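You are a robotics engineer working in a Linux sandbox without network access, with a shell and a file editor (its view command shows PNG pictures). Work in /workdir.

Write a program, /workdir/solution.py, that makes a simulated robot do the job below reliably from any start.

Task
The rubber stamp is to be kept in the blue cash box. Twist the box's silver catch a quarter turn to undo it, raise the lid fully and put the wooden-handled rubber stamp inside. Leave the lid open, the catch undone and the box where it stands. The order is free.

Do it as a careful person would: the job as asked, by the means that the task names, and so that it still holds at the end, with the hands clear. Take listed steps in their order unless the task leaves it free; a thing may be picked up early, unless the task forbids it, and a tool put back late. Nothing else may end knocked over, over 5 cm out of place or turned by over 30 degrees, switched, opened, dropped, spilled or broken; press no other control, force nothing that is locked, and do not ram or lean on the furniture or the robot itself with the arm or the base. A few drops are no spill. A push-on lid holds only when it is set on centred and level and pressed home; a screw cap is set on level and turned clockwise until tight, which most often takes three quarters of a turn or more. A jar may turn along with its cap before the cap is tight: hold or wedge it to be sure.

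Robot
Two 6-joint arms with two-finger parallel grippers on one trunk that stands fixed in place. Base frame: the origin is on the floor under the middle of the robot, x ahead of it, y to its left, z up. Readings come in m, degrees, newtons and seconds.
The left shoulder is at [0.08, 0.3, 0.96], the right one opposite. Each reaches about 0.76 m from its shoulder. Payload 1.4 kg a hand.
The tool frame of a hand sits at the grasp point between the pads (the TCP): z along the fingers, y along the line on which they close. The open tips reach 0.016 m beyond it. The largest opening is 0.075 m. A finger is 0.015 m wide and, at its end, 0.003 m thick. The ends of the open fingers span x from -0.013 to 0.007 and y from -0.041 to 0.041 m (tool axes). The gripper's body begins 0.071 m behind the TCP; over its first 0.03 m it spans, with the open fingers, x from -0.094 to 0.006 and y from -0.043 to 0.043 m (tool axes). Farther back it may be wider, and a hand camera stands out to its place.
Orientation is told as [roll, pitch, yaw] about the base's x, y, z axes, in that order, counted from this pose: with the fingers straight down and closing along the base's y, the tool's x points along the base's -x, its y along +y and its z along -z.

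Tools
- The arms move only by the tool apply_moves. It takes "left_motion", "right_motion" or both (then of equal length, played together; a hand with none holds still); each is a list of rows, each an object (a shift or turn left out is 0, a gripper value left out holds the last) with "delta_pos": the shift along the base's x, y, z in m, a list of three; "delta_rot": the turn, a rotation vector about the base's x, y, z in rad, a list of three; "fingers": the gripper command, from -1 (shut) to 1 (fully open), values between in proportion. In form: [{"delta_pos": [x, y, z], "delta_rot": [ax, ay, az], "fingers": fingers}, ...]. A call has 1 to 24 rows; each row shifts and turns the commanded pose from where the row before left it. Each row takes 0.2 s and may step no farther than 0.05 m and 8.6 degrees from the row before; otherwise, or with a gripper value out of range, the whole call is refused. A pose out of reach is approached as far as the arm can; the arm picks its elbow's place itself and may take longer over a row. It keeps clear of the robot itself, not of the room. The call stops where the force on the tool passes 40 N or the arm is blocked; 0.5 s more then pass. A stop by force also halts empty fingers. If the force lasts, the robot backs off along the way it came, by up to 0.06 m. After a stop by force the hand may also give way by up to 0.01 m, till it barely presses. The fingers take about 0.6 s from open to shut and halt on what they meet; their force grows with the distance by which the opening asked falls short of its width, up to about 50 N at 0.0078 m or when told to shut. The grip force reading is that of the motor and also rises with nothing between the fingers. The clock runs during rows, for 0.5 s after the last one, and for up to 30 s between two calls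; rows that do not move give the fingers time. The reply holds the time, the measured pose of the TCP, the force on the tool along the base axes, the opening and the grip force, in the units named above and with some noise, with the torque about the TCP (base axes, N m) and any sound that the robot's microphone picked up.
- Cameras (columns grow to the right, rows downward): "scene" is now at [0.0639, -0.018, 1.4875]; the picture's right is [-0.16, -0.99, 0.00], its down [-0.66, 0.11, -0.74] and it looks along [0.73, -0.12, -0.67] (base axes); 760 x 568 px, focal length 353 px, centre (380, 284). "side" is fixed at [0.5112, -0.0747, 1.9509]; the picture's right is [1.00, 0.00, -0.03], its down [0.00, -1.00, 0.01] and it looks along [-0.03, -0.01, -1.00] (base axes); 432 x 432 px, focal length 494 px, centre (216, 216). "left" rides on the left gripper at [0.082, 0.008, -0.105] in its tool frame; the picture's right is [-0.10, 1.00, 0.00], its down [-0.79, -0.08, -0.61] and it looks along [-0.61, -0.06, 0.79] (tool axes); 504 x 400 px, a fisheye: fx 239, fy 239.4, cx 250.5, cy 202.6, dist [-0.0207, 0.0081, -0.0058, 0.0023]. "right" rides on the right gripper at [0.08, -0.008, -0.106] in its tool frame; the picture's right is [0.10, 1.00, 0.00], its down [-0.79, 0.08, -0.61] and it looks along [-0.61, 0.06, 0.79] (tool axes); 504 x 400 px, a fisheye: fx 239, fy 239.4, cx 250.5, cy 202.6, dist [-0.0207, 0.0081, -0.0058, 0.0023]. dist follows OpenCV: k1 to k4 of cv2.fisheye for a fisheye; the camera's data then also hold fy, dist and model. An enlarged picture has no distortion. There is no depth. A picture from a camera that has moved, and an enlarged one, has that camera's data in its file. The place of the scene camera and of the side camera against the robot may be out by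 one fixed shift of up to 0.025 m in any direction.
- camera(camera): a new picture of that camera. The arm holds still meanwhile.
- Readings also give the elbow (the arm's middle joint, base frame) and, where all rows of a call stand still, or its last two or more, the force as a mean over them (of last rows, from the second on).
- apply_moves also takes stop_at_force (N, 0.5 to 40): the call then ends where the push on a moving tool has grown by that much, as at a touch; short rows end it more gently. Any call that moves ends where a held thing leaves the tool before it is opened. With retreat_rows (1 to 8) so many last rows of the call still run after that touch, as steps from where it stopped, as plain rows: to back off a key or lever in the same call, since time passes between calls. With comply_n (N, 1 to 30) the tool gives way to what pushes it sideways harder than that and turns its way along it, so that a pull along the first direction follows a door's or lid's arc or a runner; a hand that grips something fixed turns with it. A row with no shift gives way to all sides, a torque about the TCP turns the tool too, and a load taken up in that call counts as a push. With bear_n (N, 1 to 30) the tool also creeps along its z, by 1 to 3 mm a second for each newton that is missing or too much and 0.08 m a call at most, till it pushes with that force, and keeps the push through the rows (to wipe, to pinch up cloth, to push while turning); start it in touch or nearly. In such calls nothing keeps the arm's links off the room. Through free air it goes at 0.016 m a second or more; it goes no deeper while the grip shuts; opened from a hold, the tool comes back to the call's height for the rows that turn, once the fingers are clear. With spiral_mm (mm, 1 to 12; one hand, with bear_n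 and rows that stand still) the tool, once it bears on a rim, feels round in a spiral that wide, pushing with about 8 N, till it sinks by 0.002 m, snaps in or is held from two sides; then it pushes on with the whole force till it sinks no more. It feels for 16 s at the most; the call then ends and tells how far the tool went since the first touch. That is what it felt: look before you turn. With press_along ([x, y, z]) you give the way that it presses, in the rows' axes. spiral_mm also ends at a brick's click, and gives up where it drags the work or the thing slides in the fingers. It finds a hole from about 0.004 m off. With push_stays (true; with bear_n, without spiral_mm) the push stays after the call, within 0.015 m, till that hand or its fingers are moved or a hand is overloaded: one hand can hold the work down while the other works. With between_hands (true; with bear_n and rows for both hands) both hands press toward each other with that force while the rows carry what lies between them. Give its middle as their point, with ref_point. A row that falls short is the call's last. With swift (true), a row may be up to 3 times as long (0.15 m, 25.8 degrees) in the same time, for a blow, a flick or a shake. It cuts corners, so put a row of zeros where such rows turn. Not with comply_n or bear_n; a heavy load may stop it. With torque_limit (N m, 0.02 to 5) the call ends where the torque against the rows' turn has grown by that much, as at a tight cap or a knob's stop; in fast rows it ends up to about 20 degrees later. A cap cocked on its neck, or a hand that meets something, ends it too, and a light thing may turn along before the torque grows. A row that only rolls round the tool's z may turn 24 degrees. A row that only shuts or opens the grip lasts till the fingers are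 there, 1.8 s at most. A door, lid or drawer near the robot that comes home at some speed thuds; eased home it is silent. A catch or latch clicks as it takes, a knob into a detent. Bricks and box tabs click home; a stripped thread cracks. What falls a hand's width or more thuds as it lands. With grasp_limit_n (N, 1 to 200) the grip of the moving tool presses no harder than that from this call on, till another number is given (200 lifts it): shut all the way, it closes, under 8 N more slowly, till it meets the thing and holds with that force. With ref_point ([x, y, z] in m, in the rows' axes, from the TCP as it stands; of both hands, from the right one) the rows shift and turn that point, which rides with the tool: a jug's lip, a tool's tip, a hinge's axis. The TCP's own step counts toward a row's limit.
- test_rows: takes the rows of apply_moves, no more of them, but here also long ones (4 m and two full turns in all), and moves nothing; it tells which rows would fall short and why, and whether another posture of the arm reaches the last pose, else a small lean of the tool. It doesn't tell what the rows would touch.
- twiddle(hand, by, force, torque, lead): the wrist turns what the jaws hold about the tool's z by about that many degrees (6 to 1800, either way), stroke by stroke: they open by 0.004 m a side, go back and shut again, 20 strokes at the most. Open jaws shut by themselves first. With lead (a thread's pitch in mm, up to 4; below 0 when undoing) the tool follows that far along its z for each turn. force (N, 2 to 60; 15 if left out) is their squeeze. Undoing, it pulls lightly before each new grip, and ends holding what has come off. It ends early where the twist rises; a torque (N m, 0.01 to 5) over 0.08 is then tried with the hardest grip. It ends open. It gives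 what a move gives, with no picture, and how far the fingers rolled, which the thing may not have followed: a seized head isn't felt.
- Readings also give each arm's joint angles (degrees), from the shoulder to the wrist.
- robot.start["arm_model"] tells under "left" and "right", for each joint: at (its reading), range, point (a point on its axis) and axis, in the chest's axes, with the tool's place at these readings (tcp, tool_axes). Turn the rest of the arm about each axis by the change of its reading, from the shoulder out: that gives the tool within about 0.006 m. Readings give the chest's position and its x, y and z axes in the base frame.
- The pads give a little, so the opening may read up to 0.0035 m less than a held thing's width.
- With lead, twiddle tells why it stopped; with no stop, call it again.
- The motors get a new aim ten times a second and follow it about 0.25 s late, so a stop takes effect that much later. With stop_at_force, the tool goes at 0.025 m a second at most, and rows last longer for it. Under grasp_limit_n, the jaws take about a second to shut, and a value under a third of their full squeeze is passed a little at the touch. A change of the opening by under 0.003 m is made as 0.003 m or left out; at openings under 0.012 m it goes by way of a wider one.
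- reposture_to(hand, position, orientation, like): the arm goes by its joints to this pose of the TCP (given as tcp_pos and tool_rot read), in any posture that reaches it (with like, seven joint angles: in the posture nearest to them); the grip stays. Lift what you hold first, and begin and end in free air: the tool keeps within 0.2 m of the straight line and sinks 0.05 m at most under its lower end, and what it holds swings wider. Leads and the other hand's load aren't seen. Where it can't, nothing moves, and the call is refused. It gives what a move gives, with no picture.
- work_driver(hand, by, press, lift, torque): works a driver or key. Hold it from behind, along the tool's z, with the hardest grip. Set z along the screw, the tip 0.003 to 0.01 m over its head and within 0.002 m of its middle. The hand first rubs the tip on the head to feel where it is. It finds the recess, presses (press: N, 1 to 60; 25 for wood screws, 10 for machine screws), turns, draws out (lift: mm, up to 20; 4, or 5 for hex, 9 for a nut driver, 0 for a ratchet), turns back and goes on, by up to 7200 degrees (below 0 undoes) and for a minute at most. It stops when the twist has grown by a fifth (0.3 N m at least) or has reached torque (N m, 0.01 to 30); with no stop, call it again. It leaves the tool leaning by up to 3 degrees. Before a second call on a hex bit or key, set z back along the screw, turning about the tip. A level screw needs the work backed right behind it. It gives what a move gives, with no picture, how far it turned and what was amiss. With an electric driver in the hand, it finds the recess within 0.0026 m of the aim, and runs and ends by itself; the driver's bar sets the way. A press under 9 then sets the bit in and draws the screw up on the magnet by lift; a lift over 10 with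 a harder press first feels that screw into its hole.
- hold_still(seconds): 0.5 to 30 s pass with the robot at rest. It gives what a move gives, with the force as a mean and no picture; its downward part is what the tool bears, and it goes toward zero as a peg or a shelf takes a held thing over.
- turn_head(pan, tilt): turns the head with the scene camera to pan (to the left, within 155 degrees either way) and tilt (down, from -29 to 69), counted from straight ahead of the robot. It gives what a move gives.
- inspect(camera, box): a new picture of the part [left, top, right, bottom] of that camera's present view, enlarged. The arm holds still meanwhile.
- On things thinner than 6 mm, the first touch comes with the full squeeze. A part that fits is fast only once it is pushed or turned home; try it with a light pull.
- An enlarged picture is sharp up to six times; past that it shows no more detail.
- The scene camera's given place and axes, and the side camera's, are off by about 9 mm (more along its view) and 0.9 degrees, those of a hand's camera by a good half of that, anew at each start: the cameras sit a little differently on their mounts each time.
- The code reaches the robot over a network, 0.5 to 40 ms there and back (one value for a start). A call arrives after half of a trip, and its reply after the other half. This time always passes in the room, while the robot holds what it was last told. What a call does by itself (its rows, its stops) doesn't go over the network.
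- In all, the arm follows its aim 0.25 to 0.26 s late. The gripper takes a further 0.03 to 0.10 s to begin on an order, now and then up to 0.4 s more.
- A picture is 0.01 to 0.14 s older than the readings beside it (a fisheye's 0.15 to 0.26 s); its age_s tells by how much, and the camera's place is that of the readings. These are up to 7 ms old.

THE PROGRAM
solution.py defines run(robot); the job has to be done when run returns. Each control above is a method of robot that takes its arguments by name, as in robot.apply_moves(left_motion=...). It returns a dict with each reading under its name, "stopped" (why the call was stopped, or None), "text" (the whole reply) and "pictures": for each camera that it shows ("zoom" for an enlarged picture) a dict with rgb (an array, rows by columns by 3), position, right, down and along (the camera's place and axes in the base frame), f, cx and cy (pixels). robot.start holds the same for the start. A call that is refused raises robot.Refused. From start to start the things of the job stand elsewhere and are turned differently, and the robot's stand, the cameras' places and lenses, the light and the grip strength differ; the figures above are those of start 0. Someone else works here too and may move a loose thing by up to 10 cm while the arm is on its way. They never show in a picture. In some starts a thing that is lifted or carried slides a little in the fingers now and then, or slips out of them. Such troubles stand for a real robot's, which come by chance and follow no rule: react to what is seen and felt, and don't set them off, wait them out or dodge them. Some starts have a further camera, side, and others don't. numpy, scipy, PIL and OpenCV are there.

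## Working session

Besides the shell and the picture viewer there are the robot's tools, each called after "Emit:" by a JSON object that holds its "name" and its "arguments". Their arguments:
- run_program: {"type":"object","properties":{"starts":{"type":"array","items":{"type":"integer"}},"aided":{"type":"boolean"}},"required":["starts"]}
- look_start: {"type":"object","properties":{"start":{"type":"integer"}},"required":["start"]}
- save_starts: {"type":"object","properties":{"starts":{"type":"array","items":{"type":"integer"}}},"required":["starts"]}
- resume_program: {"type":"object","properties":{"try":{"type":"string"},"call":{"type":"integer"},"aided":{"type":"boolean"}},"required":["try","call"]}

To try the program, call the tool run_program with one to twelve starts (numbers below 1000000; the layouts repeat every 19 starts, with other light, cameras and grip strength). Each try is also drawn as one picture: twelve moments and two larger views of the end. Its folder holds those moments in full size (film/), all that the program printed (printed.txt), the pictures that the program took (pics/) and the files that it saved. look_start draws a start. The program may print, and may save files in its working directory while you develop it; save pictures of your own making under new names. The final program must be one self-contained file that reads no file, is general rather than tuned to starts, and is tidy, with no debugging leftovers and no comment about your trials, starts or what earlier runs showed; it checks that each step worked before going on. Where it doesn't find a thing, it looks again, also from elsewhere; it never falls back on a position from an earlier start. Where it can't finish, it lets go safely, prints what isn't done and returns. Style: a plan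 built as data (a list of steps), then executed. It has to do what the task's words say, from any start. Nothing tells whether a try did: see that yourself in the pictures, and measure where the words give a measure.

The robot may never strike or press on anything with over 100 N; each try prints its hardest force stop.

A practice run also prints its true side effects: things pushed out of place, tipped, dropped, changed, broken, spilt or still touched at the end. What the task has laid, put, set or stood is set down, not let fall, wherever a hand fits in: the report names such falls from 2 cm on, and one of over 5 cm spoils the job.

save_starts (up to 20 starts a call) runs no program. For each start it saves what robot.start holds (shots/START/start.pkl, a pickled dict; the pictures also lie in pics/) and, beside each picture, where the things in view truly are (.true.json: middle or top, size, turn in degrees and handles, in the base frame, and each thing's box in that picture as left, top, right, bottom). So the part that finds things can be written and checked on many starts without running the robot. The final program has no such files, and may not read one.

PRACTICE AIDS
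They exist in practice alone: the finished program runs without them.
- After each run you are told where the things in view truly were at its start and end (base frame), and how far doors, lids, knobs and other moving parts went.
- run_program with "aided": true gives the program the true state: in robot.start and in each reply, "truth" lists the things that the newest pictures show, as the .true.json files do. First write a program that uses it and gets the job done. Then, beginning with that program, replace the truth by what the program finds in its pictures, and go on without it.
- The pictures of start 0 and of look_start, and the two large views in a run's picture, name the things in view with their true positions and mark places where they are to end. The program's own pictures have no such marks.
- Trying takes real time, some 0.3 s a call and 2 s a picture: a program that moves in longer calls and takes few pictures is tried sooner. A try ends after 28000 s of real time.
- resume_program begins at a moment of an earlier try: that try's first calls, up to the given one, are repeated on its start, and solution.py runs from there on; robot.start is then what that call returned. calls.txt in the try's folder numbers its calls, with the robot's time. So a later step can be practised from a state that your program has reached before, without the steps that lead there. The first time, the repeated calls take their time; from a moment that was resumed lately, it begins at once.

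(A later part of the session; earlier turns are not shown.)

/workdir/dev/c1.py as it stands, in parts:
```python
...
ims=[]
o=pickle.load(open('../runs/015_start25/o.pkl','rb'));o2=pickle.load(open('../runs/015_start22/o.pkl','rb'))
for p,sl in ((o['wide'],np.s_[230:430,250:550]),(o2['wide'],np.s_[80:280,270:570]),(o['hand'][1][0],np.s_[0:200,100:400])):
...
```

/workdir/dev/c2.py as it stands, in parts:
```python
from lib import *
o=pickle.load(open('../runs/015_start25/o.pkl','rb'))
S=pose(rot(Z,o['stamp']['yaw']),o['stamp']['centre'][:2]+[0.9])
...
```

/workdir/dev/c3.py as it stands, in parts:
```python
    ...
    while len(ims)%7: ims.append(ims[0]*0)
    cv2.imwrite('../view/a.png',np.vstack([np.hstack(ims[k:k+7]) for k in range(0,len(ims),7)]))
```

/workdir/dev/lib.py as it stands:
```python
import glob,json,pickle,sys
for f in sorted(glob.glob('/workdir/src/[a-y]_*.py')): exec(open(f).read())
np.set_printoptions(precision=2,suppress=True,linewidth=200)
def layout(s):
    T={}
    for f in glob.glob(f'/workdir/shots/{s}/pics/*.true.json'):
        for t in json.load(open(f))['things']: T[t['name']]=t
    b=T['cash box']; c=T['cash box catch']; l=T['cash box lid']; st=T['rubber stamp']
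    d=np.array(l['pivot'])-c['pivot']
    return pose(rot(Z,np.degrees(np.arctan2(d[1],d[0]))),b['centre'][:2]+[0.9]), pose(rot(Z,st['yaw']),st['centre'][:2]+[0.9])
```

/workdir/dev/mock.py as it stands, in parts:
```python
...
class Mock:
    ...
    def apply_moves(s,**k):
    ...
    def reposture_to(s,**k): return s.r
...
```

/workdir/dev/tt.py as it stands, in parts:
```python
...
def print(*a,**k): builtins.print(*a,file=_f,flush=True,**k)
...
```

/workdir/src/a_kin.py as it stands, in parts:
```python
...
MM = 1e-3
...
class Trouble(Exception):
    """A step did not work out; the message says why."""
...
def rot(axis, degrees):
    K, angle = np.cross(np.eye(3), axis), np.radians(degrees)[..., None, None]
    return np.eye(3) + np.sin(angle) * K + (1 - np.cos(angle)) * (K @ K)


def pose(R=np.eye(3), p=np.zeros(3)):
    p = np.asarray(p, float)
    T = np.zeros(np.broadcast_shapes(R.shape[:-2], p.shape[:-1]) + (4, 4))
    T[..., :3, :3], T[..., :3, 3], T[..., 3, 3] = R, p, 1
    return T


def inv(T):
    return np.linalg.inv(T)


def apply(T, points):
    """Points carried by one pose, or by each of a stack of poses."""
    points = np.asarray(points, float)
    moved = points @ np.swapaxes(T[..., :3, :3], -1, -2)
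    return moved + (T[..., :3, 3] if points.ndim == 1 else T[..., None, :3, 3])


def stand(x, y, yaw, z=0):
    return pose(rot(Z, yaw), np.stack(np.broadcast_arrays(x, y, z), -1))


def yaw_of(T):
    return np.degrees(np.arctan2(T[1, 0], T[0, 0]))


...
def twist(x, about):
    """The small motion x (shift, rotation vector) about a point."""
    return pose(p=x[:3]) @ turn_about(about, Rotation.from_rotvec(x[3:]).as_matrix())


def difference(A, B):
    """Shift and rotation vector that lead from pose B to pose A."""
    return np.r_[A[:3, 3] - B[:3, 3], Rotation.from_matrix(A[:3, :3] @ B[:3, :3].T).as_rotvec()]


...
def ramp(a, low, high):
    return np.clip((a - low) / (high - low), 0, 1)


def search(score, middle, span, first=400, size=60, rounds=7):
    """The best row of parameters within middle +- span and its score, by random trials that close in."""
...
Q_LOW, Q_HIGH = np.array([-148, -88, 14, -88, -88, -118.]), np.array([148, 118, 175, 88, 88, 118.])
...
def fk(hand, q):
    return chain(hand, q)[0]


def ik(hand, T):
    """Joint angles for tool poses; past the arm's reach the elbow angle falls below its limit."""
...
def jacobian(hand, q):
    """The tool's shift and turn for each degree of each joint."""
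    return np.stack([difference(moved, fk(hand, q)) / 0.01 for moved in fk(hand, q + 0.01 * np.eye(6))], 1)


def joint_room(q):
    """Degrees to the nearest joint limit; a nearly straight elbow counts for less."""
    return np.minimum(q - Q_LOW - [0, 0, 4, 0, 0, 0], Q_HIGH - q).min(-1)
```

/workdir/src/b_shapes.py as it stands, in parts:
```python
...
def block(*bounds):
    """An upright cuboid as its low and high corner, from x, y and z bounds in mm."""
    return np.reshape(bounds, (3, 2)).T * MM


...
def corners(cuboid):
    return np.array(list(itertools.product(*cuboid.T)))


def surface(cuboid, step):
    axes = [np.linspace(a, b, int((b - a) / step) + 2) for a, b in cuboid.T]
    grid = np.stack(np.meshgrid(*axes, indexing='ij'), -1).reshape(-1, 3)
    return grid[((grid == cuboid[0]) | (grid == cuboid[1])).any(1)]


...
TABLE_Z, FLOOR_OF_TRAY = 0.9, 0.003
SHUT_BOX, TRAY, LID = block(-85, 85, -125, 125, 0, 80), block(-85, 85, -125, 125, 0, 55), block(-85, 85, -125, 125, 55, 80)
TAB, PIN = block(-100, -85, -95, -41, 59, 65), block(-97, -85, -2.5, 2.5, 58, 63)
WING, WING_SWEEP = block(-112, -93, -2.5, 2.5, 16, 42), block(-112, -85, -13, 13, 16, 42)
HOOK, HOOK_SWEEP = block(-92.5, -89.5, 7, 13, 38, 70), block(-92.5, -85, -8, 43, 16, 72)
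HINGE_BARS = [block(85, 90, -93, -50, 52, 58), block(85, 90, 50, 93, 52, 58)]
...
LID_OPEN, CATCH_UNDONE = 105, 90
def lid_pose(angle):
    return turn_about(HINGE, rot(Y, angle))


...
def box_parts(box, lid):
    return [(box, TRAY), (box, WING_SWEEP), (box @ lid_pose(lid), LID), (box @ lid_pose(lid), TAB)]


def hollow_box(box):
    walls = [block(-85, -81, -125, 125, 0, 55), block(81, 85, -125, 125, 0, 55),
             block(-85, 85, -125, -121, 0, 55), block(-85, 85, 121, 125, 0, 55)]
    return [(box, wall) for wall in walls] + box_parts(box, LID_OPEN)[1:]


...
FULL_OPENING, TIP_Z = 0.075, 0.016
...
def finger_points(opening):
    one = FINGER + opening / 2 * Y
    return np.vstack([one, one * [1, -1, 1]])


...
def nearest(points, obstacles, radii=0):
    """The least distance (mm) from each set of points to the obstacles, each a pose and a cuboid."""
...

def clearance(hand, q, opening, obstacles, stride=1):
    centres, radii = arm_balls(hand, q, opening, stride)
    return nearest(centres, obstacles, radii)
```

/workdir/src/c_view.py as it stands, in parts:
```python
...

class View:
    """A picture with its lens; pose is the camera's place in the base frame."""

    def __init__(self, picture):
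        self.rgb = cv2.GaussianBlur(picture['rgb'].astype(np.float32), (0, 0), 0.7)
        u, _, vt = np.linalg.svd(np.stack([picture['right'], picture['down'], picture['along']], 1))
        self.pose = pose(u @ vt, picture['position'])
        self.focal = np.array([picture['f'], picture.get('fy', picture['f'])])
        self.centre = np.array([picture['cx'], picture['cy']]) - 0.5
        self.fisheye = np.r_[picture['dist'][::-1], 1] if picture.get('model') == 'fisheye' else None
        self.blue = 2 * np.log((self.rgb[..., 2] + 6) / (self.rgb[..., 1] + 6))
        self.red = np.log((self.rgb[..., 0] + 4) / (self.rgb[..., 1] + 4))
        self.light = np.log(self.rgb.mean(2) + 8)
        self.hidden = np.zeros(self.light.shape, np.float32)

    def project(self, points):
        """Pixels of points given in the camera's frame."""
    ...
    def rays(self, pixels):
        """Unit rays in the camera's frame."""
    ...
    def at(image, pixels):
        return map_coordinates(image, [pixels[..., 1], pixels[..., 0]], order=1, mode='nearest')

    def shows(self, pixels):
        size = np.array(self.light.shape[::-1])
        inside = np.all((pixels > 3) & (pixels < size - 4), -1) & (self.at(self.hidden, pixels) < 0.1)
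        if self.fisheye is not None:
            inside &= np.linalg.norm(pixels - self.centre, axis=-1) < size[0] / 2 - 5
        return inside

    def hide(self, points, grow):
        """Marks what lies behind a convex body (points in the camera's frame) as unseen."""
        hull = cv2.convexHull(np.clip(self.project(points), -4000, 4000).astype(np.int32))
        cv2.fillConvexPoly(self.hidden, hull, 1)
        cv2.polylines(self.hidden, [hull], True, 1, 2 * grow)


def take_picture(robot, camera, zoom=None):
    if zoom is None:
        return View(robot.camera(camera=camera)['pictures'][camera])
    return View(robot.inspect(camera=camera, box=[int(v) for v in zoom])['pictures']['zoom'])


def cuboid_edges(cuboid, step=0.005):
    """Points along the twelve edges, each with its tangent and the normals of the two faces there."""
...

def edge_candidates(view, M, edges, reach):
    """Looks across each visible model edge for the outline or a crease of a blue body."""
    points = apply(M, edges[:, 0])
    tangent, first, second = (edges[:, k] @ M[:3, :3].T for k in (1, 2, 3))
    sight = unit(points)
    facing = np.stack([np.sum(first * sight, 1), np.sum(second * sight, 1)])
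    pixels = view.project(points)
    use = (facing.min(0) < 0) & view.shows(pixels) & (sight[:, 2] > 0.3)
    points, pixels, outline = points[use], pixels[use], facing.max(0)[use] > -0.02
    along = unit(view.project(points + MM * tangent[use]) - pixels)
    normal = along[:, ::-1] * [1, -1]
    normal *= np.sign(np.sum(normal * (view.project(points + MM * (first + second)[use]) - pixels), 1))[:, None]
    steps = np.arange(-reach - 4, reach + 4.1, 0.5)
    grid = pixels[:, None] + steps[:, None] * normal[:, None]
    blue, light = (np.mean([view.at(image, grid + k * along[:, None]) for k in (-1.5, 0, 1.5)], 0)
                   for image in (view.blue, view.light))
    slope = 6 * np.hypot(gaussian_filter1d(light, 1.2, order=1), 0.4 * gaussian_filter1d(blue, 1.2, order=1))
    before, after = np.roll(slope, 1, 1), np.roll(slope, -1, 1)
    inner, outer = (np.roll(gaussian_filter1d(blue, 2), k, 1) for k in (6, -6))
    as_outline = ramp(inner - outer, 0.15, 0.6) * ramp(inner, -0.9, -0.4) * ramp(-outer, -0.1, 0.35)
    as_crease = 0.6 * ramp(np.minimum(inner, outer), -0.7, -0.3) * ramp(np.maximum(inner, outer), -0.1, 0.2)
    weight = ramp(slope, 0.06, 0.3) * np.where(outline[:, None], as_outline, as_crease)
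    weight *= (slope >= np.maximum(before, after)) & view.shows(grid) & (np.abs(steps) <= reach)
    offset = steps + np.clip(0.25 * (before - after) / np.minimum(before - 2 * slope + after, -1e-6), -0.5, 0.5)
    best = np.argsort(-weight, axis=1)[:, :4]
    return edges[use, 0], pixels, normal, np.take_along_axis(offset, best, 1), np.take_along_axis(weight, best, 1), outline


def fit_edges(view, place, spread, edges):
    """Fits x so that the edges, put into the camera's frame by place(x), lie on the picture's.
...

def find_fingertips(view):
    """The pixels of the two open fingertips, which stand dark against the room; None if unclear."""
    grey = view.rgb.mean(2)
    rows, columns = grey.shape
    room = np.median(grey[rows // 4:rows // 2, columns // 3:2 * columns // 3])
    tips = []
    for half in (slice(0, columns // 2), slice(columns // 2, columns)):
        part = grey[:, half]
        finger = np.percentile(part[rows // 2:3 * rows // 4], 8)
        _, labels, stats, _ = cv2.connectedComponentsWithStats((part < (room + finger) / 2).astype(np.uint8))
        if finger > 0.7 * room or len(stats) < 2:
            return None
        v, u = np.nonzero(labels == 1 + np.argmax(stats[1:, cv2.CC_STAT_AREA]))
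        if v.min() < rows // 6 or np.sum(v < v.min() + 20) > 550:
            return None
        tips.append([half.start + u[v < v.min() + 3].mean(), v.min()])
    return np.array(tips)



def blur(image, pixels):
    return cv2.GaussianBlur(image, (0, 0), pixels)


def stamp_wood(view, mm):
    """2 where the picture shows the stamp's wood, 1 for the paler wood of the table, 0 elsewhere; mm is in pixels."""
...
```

```bash
cd /workdir/src; python3 - <<'E'
p='b_shapes.py';s=open(p).read()
s=s.replace('''def clearance(hand''','''def in_sight(eyes, points, obstacles):
    """For each eye and each point, whether the line between them misses the obstacles."""
    clear = np.ones((len(eyes), len(points)), bool)
    for frame, cuboid in obstacles:
        start, end = apply(inv(frame), eyes)[:, None], apply(inv(frame), points)
        crossings = (cuboid[:, None, None] - start) / (end - start + 1e-12)
        enter, leave = crossings.min(0).max(-1), crossings.max(0).min(-1)
        clear &= (enter > leave) | (enter > 0.995) | (leave < 0)
    return clear


def clearance(hand''')
s=s.replace('''def hollow_box(box):
    walls =''','''def hollow_box(box, lid=LID_OPEN):
    walls =''').replace("box_parts(box, LID_OPEN)[1:]","box_parts(box, lid)[1:]")
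open(p,'w').write(s)

p='c_view.py';s=open(p).read()
s=s.replace('''        hull = cv2.convexHull(np.clip(self.project(points), -4000, 4000).astype(np.int32))
        cv2.fillConvexPoly(self.hidden, hull, 1)
        cv2.polylines(self.hidden, [hull], True, 1, 2 * grow)
''','''        points = points[points[:, 2] > 0.01]
        if len(points) > 2:
            hull = self.hull(points)
            cv2.fillConvexPoly(self.hidden, hull, 1)
            cv2.polylines(self.hidden, [hull], True, 1, 2 * grow)

    def hide_before(self, point, obstacles):
        """Hides those obstacles that may stand between the camera and a point, all in the camera's frame."""
        for frame, (low, high) in obstacles:
            both = apply(inv(frame), [point, np.zeros(3)])
            if not np.any((both < low).all(0) | (both > high).all(0)):
                self.hide(apply(frame, surface(np.array([low, high]), 0.03)), 2)
''')
s=s.replace('''    def hide(self, points, grow):''','''    def hull(self, points, scale=1):
        return cv2.convexHull(np.round(np.clip(self.project(points) * scale, -4000, 4000)).astype(np.int32))

    def hide(self, points, grow):''')
s=s.replace('''def edge_candidates(''','''def box_edges(view, M, lid):
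    """The edges of the box, at pose M in the camera's frame, without those that overlap its other half in the picture."""
    if lid == 0:
        return cuboid_edges(SHUT_BOX)
    turn = lid_pose(lid)
    tray, top = cuboid_edges(TRAY), cuboid_edges(LID) @ turn[:3, :3].T
    top[:, 0] += turn[:3, 3]
    kept = []
    for edges, other in ((tray, (turn, LID)), (top, (pose(), TRAY))):
        eye, grown = inv(M)[:3, 3], (other[0], other[1] + [[-0.008], [0.008]])
        kept.append(edges[in_sight(eye[None], eye + 9 * (edges[:, 0] - eye), [grown])[0]])
    return np.vstack(kept)


def edge_candidates(''')
s=s.replace('''def find_fingertips(view):''','''def blue_cover(view):
    """A score for how well a box, at a pose in the camera's frame and with its lid at an angle, covers the picture's blue."""
    votes = cv2.resize((ramp(view.blue, -0.25, 0.15) - 0.5) * (1 - view.hidden), None, None, 1 / 3, 1 / 3, cv2.INTER_AREA)

    def score(M, lid):
        mask = np.zeros(votes.shape, np.uint8)
        for frame, cuboid in ((M, TRAY), (M @ lid_pose(lid), LID)):
            cv2.fillConvexPoly(mask, view.hull(apply(frame, corners(cuboid)), 1 / 3), 1)
        return votes[mask > 0].sum()

    return score


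def silver_vote(view, M, part):
    """Above zero if a silver part of the shut box, at pose M in the camera's frame, shows where it should."""
    points = part.mean(0) + np.linspace(-0.4, 0.4, 9)[:, None] * np.ptp(part, axis=0) * (np.ptp(part, axis=0) > 0.02)
    pixels = view.project(apply(M, points))
    seen = in_sight(inv(M)[None, :3, 3], points, [(pose(), SHUT_BOX + [[-1.5 * MM], [1.5 * MM]])])[0] & view.shows(pixels)
    grey = ramp(view.red, -0.25, -0.12) * ramp(view.blue, -0.95, -0.7)
    return np.mean(seen * (view.at(blur(grey, 1.5), pixels) - 0.3))


def find_fingertips(view):''')
s=s.replace('''def blur(image, pixels):
    return cv2.GaussianBlur(image, (0, 0), pixels)


''','').replace('''class View:''','''def blur(image, pixels):
    return cv2.GaussianBlur(image, (0, 0), pixels)


class View:''').replace("cv2.GaussianBlur(picture['rgb'].astype(np.float32), (0, 0), 0.7)","blur(picture['rgb'].astype(np.float32), 0.7)")
open(p,'w').write(s)

p='e_plan.py';s=open(p).read()
s+='''

def route(hand, start, goal, opening, obstacles, load=None):
    """Joint angles that lead from start to goal clear of the obstacles; a load (points in the tool's frame) stays low."""
    count = int(np.clip(np.abs(goal - start).max() / 2.5, 12, 40))
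    shares = np.linspace(0, 1, count)
    bulges = np.stack([np.sin(np.pi * shares) ** 0.8, np.sin(2 * np.pi * shares)], 1)

    def paths(P):
        return np.clip(start + shares[:, None] * (goal - start) + bulges @ P.reshape(-1, 2, 6), Q_LOW + [2, 2, 5, 2, 2, 2], Q_HIGH - 2)

    def gaps(q, stride):
        gap = clearance(hand, q, opening, obstacles, stride)
        return gap if load is None else np.minimum(gap, nearest(apply(fk(hand, q), load), obstacles) + 12)

    def score(P):
        q = paths(P)
        cost = np.mean((np.maximum(40 - gaps(q, 7), 0) / 10) ** 3, 1) + np.linalg.norm(np.diff(q, axis=1), axis=2).sum(1) / 50
        if load is not None:
            carried = apply(fk(hand, q), load)
            height, ahead = carried[..., 2].min(2) - TABLE_Z, carried[..., 0].mean(2)
            cost += np.mean(np.maximum(height - 0.02, 0) / 0.03 + 6 * ramp(-ahead, -0.56, -0.46), 1)
        return -cost

    needed = min(10, gaps(np.array([start, goal]), 1).min() - 3)
    for width in (15, 35, 60):
        P, _ = search(score, np.zeros(12), np.repeat([width, width / 2], 6), 60, 32, 6)
        if gaps(paths(P)[0], 1).min() > needed:
            return paths(P)[0, 1:]
    raise Trouble('there is no free way for the %s arm' % hand)


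def viewpoint(arm, near, points, obstacles, merit=lambda eyes: 0):
    """Joint angles close to near at which the hand's camera has the points in its picture; merit rates its place."""
    lens = arm.lens

    def score(P):
        to_camera = arm.eye @ inv(fk(arm.hand, near + P))
        local = apply(to_camera, points)
        shown = lens.shows(lens.centre + (lens.project(local) - lens.centre) * 1.15) & (local[..., 2] > 0.05)
        safe = np.minimum(clearance(arm.hand, near + P, FULL_OPENING, obstacles, 5) - 45, 2 * joint_room(near + P) - 10)
        return shown.mean(1) + merit(inv(to_camera)[:, :3, 3]) + np.minimum(safe, 0) / 20 - np.linalg.norm(P, axis=1) / 200

    return near + search(score, np.zeros(6), [35, 50, 60, 50, 50, 50], 500, rounds=8)[0]
'''
open(p,'w').write(s)
E
cat > d_arm.py <<'E'


# ---------------------------------------------------------------- what is known

JOINT_ERROR, HEAD_ERROR = np.array([1, 1.5, 1.5, 2, 2, 4.]), np.repeat([0.016, 0.013], 3)
SLOTS = {'left': np.s_[0:6], 'right': np.s_[6:12], 'head': np.s_[12:18], 'box': np.s_[18:21]}


class Belief:
    """A Kalman filter over the errors of the joint readings, the head camera's offset and the box's x, y and yaw."""

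    def __init__(self):
        self.mean, self.cov = np.zeros(21), np.diag(np.r_[JOINT_ERROR, JOINT_ERROR, HEAD_ERROR, 0, 0, 0] ** 2)

    def box(self, mean=None):
        return stand(*(self.mean if mean is None else mean)[SLOTS['box']], TABLE_Z)

    def loosen(self, slot, spread):
        self.cov[SLOTS[slot], SLOTS[slot]] += np.diag(np.square(spread))

    def move_box(self, box, spread):
        self.mean[SLOTS['box']] = box[0, 3], box[1, 3], yaw_of(box)
        self.loosen('box', spread)

    def slopes(self, place):
        return np.stack([difference(place(self.mean + 1e-5 * e), place(self.mean)) / 1e-5 for e in np.eye(len(self.mean))], 1)

    def see_box(self, view, camera, lid):
        """Fits the box's edges in a picture; camera gives its pose for a state of the filter. False if they are not there."""
        M = inv(camera(self.mean)) @ self.box()
        H = self.slopes(lambda mean: inv(camera(mean)) @ self.box(mean))
        root = np.linalg.cholesky(H @ self.cov @ H.T + np.diag(np.repeat([0.5 * MM, 0.003], 3) ** 2))
        u, cov, share = fit_edges(view, lambda u: twist(root @ u, M[:3, 3]) @ M, np.ones(6), box_edges(view, M, lid))
        if share < 0.7:
            return False
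        gain = self.cov @ H.T @ inv(root).T
        self.mean += gain @ u
        self.cov -= gain @ (np.eye(6) - cov) @ gain.T
        return True

    def see_at(self, place, point, noise):
        """Takes in that the pose which place gives for a state of the filter lies at a point."""
        H = self.slopes(place)[:3]
        gain = self.cov @ H.T @ inv(H @ self.cov @ H.T + np.diag(np.square(noise)))
        self.mean += gain @ (point - place(self.mean)[:3, 3])
        self.cov -= gain @ H @ self.cov


# ---------------------------------------------------------------- moving the arms

FRICTION_LAG = np.array([0.17, 0.55, 0.4, 0.25, 0.3, 0.22])
STIFFNESS = np.array([90, 90, 90, 20, 20, 15.])
LEVERS = np.array([0.78, 0.76, 0.52, 0.25, 0.18, 0.05])
TIP_ZOOM = [160, 130, 350, 280]


def drive(paths, pace=4.0):
    """Leads one arm or both through rows of joint angles, by at most pace degrees a row."""
    arms = list(paths)
    qs = [np.array([ik(arm.hand, arm.aim) for arm in arms])]
    for goals in zip(*paths.values()):
        goals = np.clip(np.array(goals) - [arm.error for arm in arms], Q_LOW + [1, 1, 4, 1, 1, 1], Q_HIGH - 1)
        change = np.abs(goals - qs[-1])
        rows = max(change.max() / pace, change.sum(1).max() / 8, np.radians(change @ LEVERS).max() / 0.045)
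        qs += list(np.linspace(qs[-1], goals, 2 + int(rows))[1:])
    for first in range(1, len(qs), 24):
        motions = {}
        for k, arm in enumerate(arms):
            aims = [arm.aim] + [fk(arm.hand, q[k]) for q in qs[first:first + 24]]
            steps = [difference(after, before).tolist() for before, after in zip(aims, aims[1:])]
            motions[arm.hand + '_motion'] = [{'delta_pos': step[:3], 'delta_rot': step[3:]} for step in steps]
            arm.aim, arm.aim_known = aims[-1], arm.aim_known
        reply = arms[0].robot.apply_moves(**motions)
        cut_short = reply['stopped'] or ('a pose was out of reach' if 'out of reach' in reply['text'] else None)
        for arm in arms:
            arm.take(reply)
            if cut_short:
                arm.aim, arm.aim_known = arm.read_pose, False
        if cut_short:
            raise Trouble(cut_short)


class Arm:
    """One arm. Joint angles are true ones: the readings plus the errors that its camera has shown."""

    def __init__(self, robot, hand, belief):
        self.robot, self.hand, self.belief = robot, hand, belief
        self.take(robot.start)
        self.aim, self.aim_known, self.calibrated = self.read_pose, False, False
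        self.lag = np.array([-FRICTION_LAG, FRICTION_LAG])
        self.lens = View(robot.start['pictures'][hand])
        self.eye = inv(self.lens.pose) @ self.read_pose
        self.hide_hand(self.lens)

    def take(self, reply):
        R = Rotation.from_euler('xyz', reply[self.hand + '_tool_rot'], degrees=True).as_matrix() @ rot(Y, 180)
        self.read_pose = pose(R, reply[self.hand + '_tcp_pos'])
        self.read_q = ik(self.hand, self.read_pose)
        self.opening = reply[self.hand + '_opening']

    @property
    def error(self):
        return self.belief.mean[SLOTS[self.hand]]

    @property
    def q(self):
        return self.read_q + self.error

    @property
    def tool(self):
        return fk(self.hand, self.q)

    def camera(self, mean):
        return fk(self.hand, self.read_q + mean[SLOTS[self.hand]]) @ inv(self.eye)

    def anchor(self):
        """In free air, sets the commanded pose outright if it is not known."""
        if not self.aim_known:
            angles = Rotation.from_matrix(self.aim[:3, :3] @ rot(Y, 180)).as_euler('xyz', degrees=True)
            self.take(self.robot.reposture_to(hand=self.hand, position=self.aim[:3, 3].tolist(), orientation=angles.tolist()))
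            self.aim_known = True

    def travel(self, path):
        """A move through free air, after which the joints' lag and errors are no longer as well known."""
        self.belief.loosen(self.hand, np.minimum(np.abs(path[-1] - self.q).max() / 60, 0.5) * np.ones(6))
        self.lag = np.array([-FRICTION_LAG, FRICTION_LAG]) + self.lag.mean(0) / 2
        drive({self: path})

    def leads(self, tools, forces=None, pad=TIP_Z * Z):
        """Commands for tool poses: ahead of each joint by its lag, and by its give under a force at a point of the tool."""
        path, last = [], self.q
        for k, tool in enumerate(tools):
            q = ik(self.hand, tool)
            up = ramp(q - last, -0.12, 0.12)
            path.append(q + (1 - up) * self.lag[0] + up * self.lag[1])
            if forces is not None:
                wrench = np.r_[forces[k], np.cross(tool[:3, :3] @ pad, forces[k])]
                path[-1] += np.degrees(np.degrees(wrench @ jacobian(self.hand, q)) / STIFFNESS)
            last = q
        return path

    def slide(self, tools, forces=None, pad=TIP_Z * Z, pace=1.5):
        drive({self: self.leads(tools, forces, pad)}, pace)

    def creep(self, tool, tries=2, within=MM):
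        """A short, exact move in free air. It learns how far each joint trails its command, going down and going up."""
        goal = ik(self.hand, tool)
        for _ in range(tries):
            up = ramp(goal - self.q, -0.12, 0.12)
            self.slide([tool])
            lag = np.clip(self.lag + 0.7 * np.array([1 - up, up]) * (goal - self.q), -2, 2)
            self.lag = np.array([np.minimum(lag[0], lag.mean(0)), np.maximum(lag[1], lag.mean(0))])
            if np.linalg.norm(self.tool[:3, 3] - tool[:3, 3]) < within:
                break

    def grip(self, opening, newtons=200):
        rows = [{'fingers': 2 * min(opening / FULL_OPENING, 1) - 1}]
        self.take(self.robot.apply_moves(**{self.hand + '_motion': rows}, grasp_limit_n=newtons))

    def hide_hand(self, view):
        for part in np.split(finger_points(self.opening), 2) + [surface(block(-100, 8, -60, 60, -90, -62), 0.02)]:
            view.hide(apply(self.eye, part), 5)
        return view

    def view(self, zoom=None):
        return self.hide_hand(take_picture(self.robot, self.hand, zoom))

    def calibrate(self):
        """Finds from the open fingertips how the camera sits on the hand."""
        view = self.view(TIP_ZOOM)
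        seen = find_fingertips(view)
        if seen is None:
            return
        tips = np.array([[5 * MM, side * (self.opening / 2 + 1.5 * MM), TIP_Z] for side in (-1, 1)])

        def misfit(x):
            pixels = view.project(apply(twist(x, np.zeros(3)) @ self.eye, tips))
            return np.r_[(pixels - seen).ravel() / 0.5, x[:3] / 0.005, x[3:] / 0.01]

        fit = least_squares(misfit, np.zeros(6))
        if fit.cost < 20:
            self.eye, self.calibrated = twist(fit.x, np.zeros(3)) @ self.eye, True
E
sed -i 's/            arm.aim, arm.aim_known = aims\[-1\], arm.aim_known/            arm.aim = aims[-1]/' d_arm.py
cd ../dev; cat > c4.py <<'E'
from lib import *
import time
def find_box(view,b):
    cam=lambda m:twist(m[SLOTS['head']],view.pose[:3,3])@view.pose
    C=cam(b.mean);cover=blue_cover(view)
    blue=blur(ramp(view.blue,-0.25,0.15)*(1-view.hidden),0.04*view.focal[0]/0.8);v,u=np.unravel_index(np.argmax(blue),blue.shape)
    ray=C[:3,:3]@view.rays([u,v]);c=C[:3,3]+ray*(0.96-C[2,3])/ray[2]
    P,s=search(lambda P:np.array([cover(M,0) for M in inv(C)@stand(*P.T,TABLE_Z)]),[c[0],c[1],0],[0.08,0.08,100],250,40,6)
    b.move_box(stand(*P,TABLE_Z),[0.03,0.03,4]);ok=b.see_box(view,cam,0);ok=b.see_box(view,cam,0)
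    M=inv(cam(b.mean))@b.box();parts=[TAB-[[0,0,0],[0.008,0,0]],WING,HOOK]+HINGE_BARS
    return ok,[[silver_vote(view,M@stand(0,0,a),p) for p in parts] for a in (0,180)]
for s in list(range(19))+[25,22]:
    p=pickle.load(open(f'../shots/{s}/start.pkl','rb'))['pictures']['scene'] if s<19 else pickle.load(open(f'../runs/015_start{s}/o.pkl','rb'))['box']
    B=layout(s%19)[0];b=Belief();t=time.time();ok,votes=find_box(View(p),b);d=inv(B)@b.box();flip=abs(yaw_of(d))>90
    print(s,ok,(b.box()-B)[:2,3]*1e3,'%.1f'%((yaw_of(d)+90)%180-90),'true',np.array(votes[int(flip)]),'wrong',np.array(votes[1-flip]),'%.2f'%(sum(votes[int(flip)])-sum(votes[1-flip])),'%.1fs'%(time.time()-t))
E
OMP_NUM_THREADS=1 timeout 500 python3 c4.py 2>&1 | sed 's/  */ /g'
```

```text
0 True [-13.35 15.91] 0.1 true [0.7 0.09 0.64 0. 0. ] wrong [0. 0. 0. 0.7 0.7] 0.03 0.2s
1 True [ 1.07 -1.09] -1.1 true [0. 0. 0. 0.7 0.7] wrong [0.68 0.18 0.7 0. 0. ] -0.16 0.2s
2 True [-15.73 6.62] 0.7 true [0. 0. 0. 0.7 0.7] wrong [0.7 0.55 0.5 0. 0. ] -0.36 0.2s
3 True [ 7.71 -15.2 ] -0.0 true [0.7 0.4 0.53 0. 0. ] wrong [0. 0. 0. 0.7 0.7] 0.23 0.2s
4 True [13.12 7.21] 0.6 true [0. 0. 0. 0.7 0.7] wrong [0.7 0.42 0.7 0. 0. ] -0.42 0.2s
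5 True [-6. -7.19] -0.3 true [0.62 0.63 0.67 0. 0. ] wrong [ 0. 0. 0. -0.2 0.69] 1.43 0.2s
6 True [-3.84 5.03] -0.3 true [0.7 0.49 0.68 0. 0. ] wrong [0. 0. 0. 0.63 0.7 ] 0.54 0.2s
7 True [6.98 0.32] -0.4 true [0.7 0.48 0.7 0. 0. ] wrong [0. 0. 0. 0.49 0.7 ] 0.69 0.2s
8 True [ 17.62 -10.13] -1.0 true [0.48 0.11 0.56 0. 0. ] wrong [-0.11 0.09 0.03 0. 0. ] 1.15 0.2s
9 True [-3.29 15.29] 1.0 true [0. 0. 0. 0.66 0.7 ] wrong [0.7 0.53 0.53 0. 0. ] -0.39 0.2s
10 True [-22.03 4.72] -0.4 true [0. 0. 0. 0.67 0.58] wrong [-0.05 -0.3 0.6 0. 0. ] 1.00 0.2s
11 True [ 5.54 -4.85] -0.2 true [0. 0. 0. 0.65 0.6 ] wrong [ 0.33 0.12 -0.3 0. 0. ] 1.11 0.2s
12 True [-23.18 -8.91] -0.1 true [0. 0. 0. 0.7 0.7] wrong [0.7 0.53 0.7 0. 0. ] -0.53 0.2s
13 True [ -3.51 -13.62] 0.6 true [0.5 0.57 0.12 0. 0. ] wrong [-0.24 -0.3 0.19 0. 0. ] 1.54 0.2s
14 True [-2.78 -5.94] -0.7 true [0. 0. 0. 0.63 0.55] wrong [ 0.16 0.27 -0.29 0. 0. ] 1.04 0.2s
15 True [ 8.55 15.43] 0.1 true [0.54 0.48 0.33 0. 0. ] wrong [-0.17 -0.15 0.14 0. 0. ] 1.54 0.2s
16 True [ -1.24 -21.02] -0.4 true [0. 0. 0. 0.7 0.64] wrong [ 0.24 -0.28 0.68 0. 0. ] 0.71 0.2s
17 True [-0.88 -6.17] 1.1 true [0.69 0.67 0.7 0. 0. ] wrong [0. 0. 0. 0.45 0.7 ] 0.91 0.2s
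18 True [15.19 0.14] 0.6 true [0. 0. 0. 0.68 0.64] wrong [0.6 0.38 0.23 0. 0. ] 0.11 0.2s
25 True [17.71 24.17] 0.4 true [0.7 0.62 0.67 0. 0. ] wrong [0. 0. 0. 0.23 0.7 ] 1.06 0.2s
22 True [0.73 5.13] -0.4 true [ 0.68 0.68 -0.08 0. 0. ] wrong [0. 0. 0. 0.7 0.7] -0.12 0.3s
```

```bash
cd /workdir/dev; cat > c5.py <<'E'
from lib import *
ims=[]
def maps(p,sl):
    v=View(p);return np.vstack([p['rgb'][sl][...,::-1]]+[np.repeat(np.clip(x[sl],0,255).astype(np.uint8)[...,None],3,2) for x in (128+v.blue*100,128+v.red*300)])
o=pickle.load(open('../runs/015_start25/o.pkl','rb'));o2=pickle.load(open('../runs/015_start22/o.pkl','rb'))
ims=[maps(o['box'],np.s_[260:440,330:630]),maps(o2['box'],np.s_[250:430,200:500]),maps(o['hand'][1][0],np.s_[60:240,204:504])]
for n in ('014_start5/pics/009_left','014_start5/pics/035_left'):
    p=json.load(open(f'../runs/{n}.json'));p['rgb']=cv2.imread(f'../runs/{n}.png')[...,::-1];ims.append(maps(p,np.s_[60:240,100:400]))
cv2.imwrite('../view/a.png',np.hstack(ims))
for s in (0,2,9,12):
    p=pickle.load(open(f'../shots/{s}/start.pkl','rb'))['pictures']['scene'];v=View(p);m=v.blue>0.1
    print(s,np.percentile(v.blue[m],[10,50,90]),np.percentile(v.red[m],[10,50,90]))
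E
python3 c5.py
```

```text
0 [0.35 0.63 0.66] [-0.18 -0.17  0.02]
2 [0.47 0.61 0.66] [-0.21 -0.18 -0.05]
9 [0.56 0.72 0.74] [-0.21 -0.2  -0.06]
12 [0.43 0.64 0.67] [-0.18 -0.17  0.02]
```

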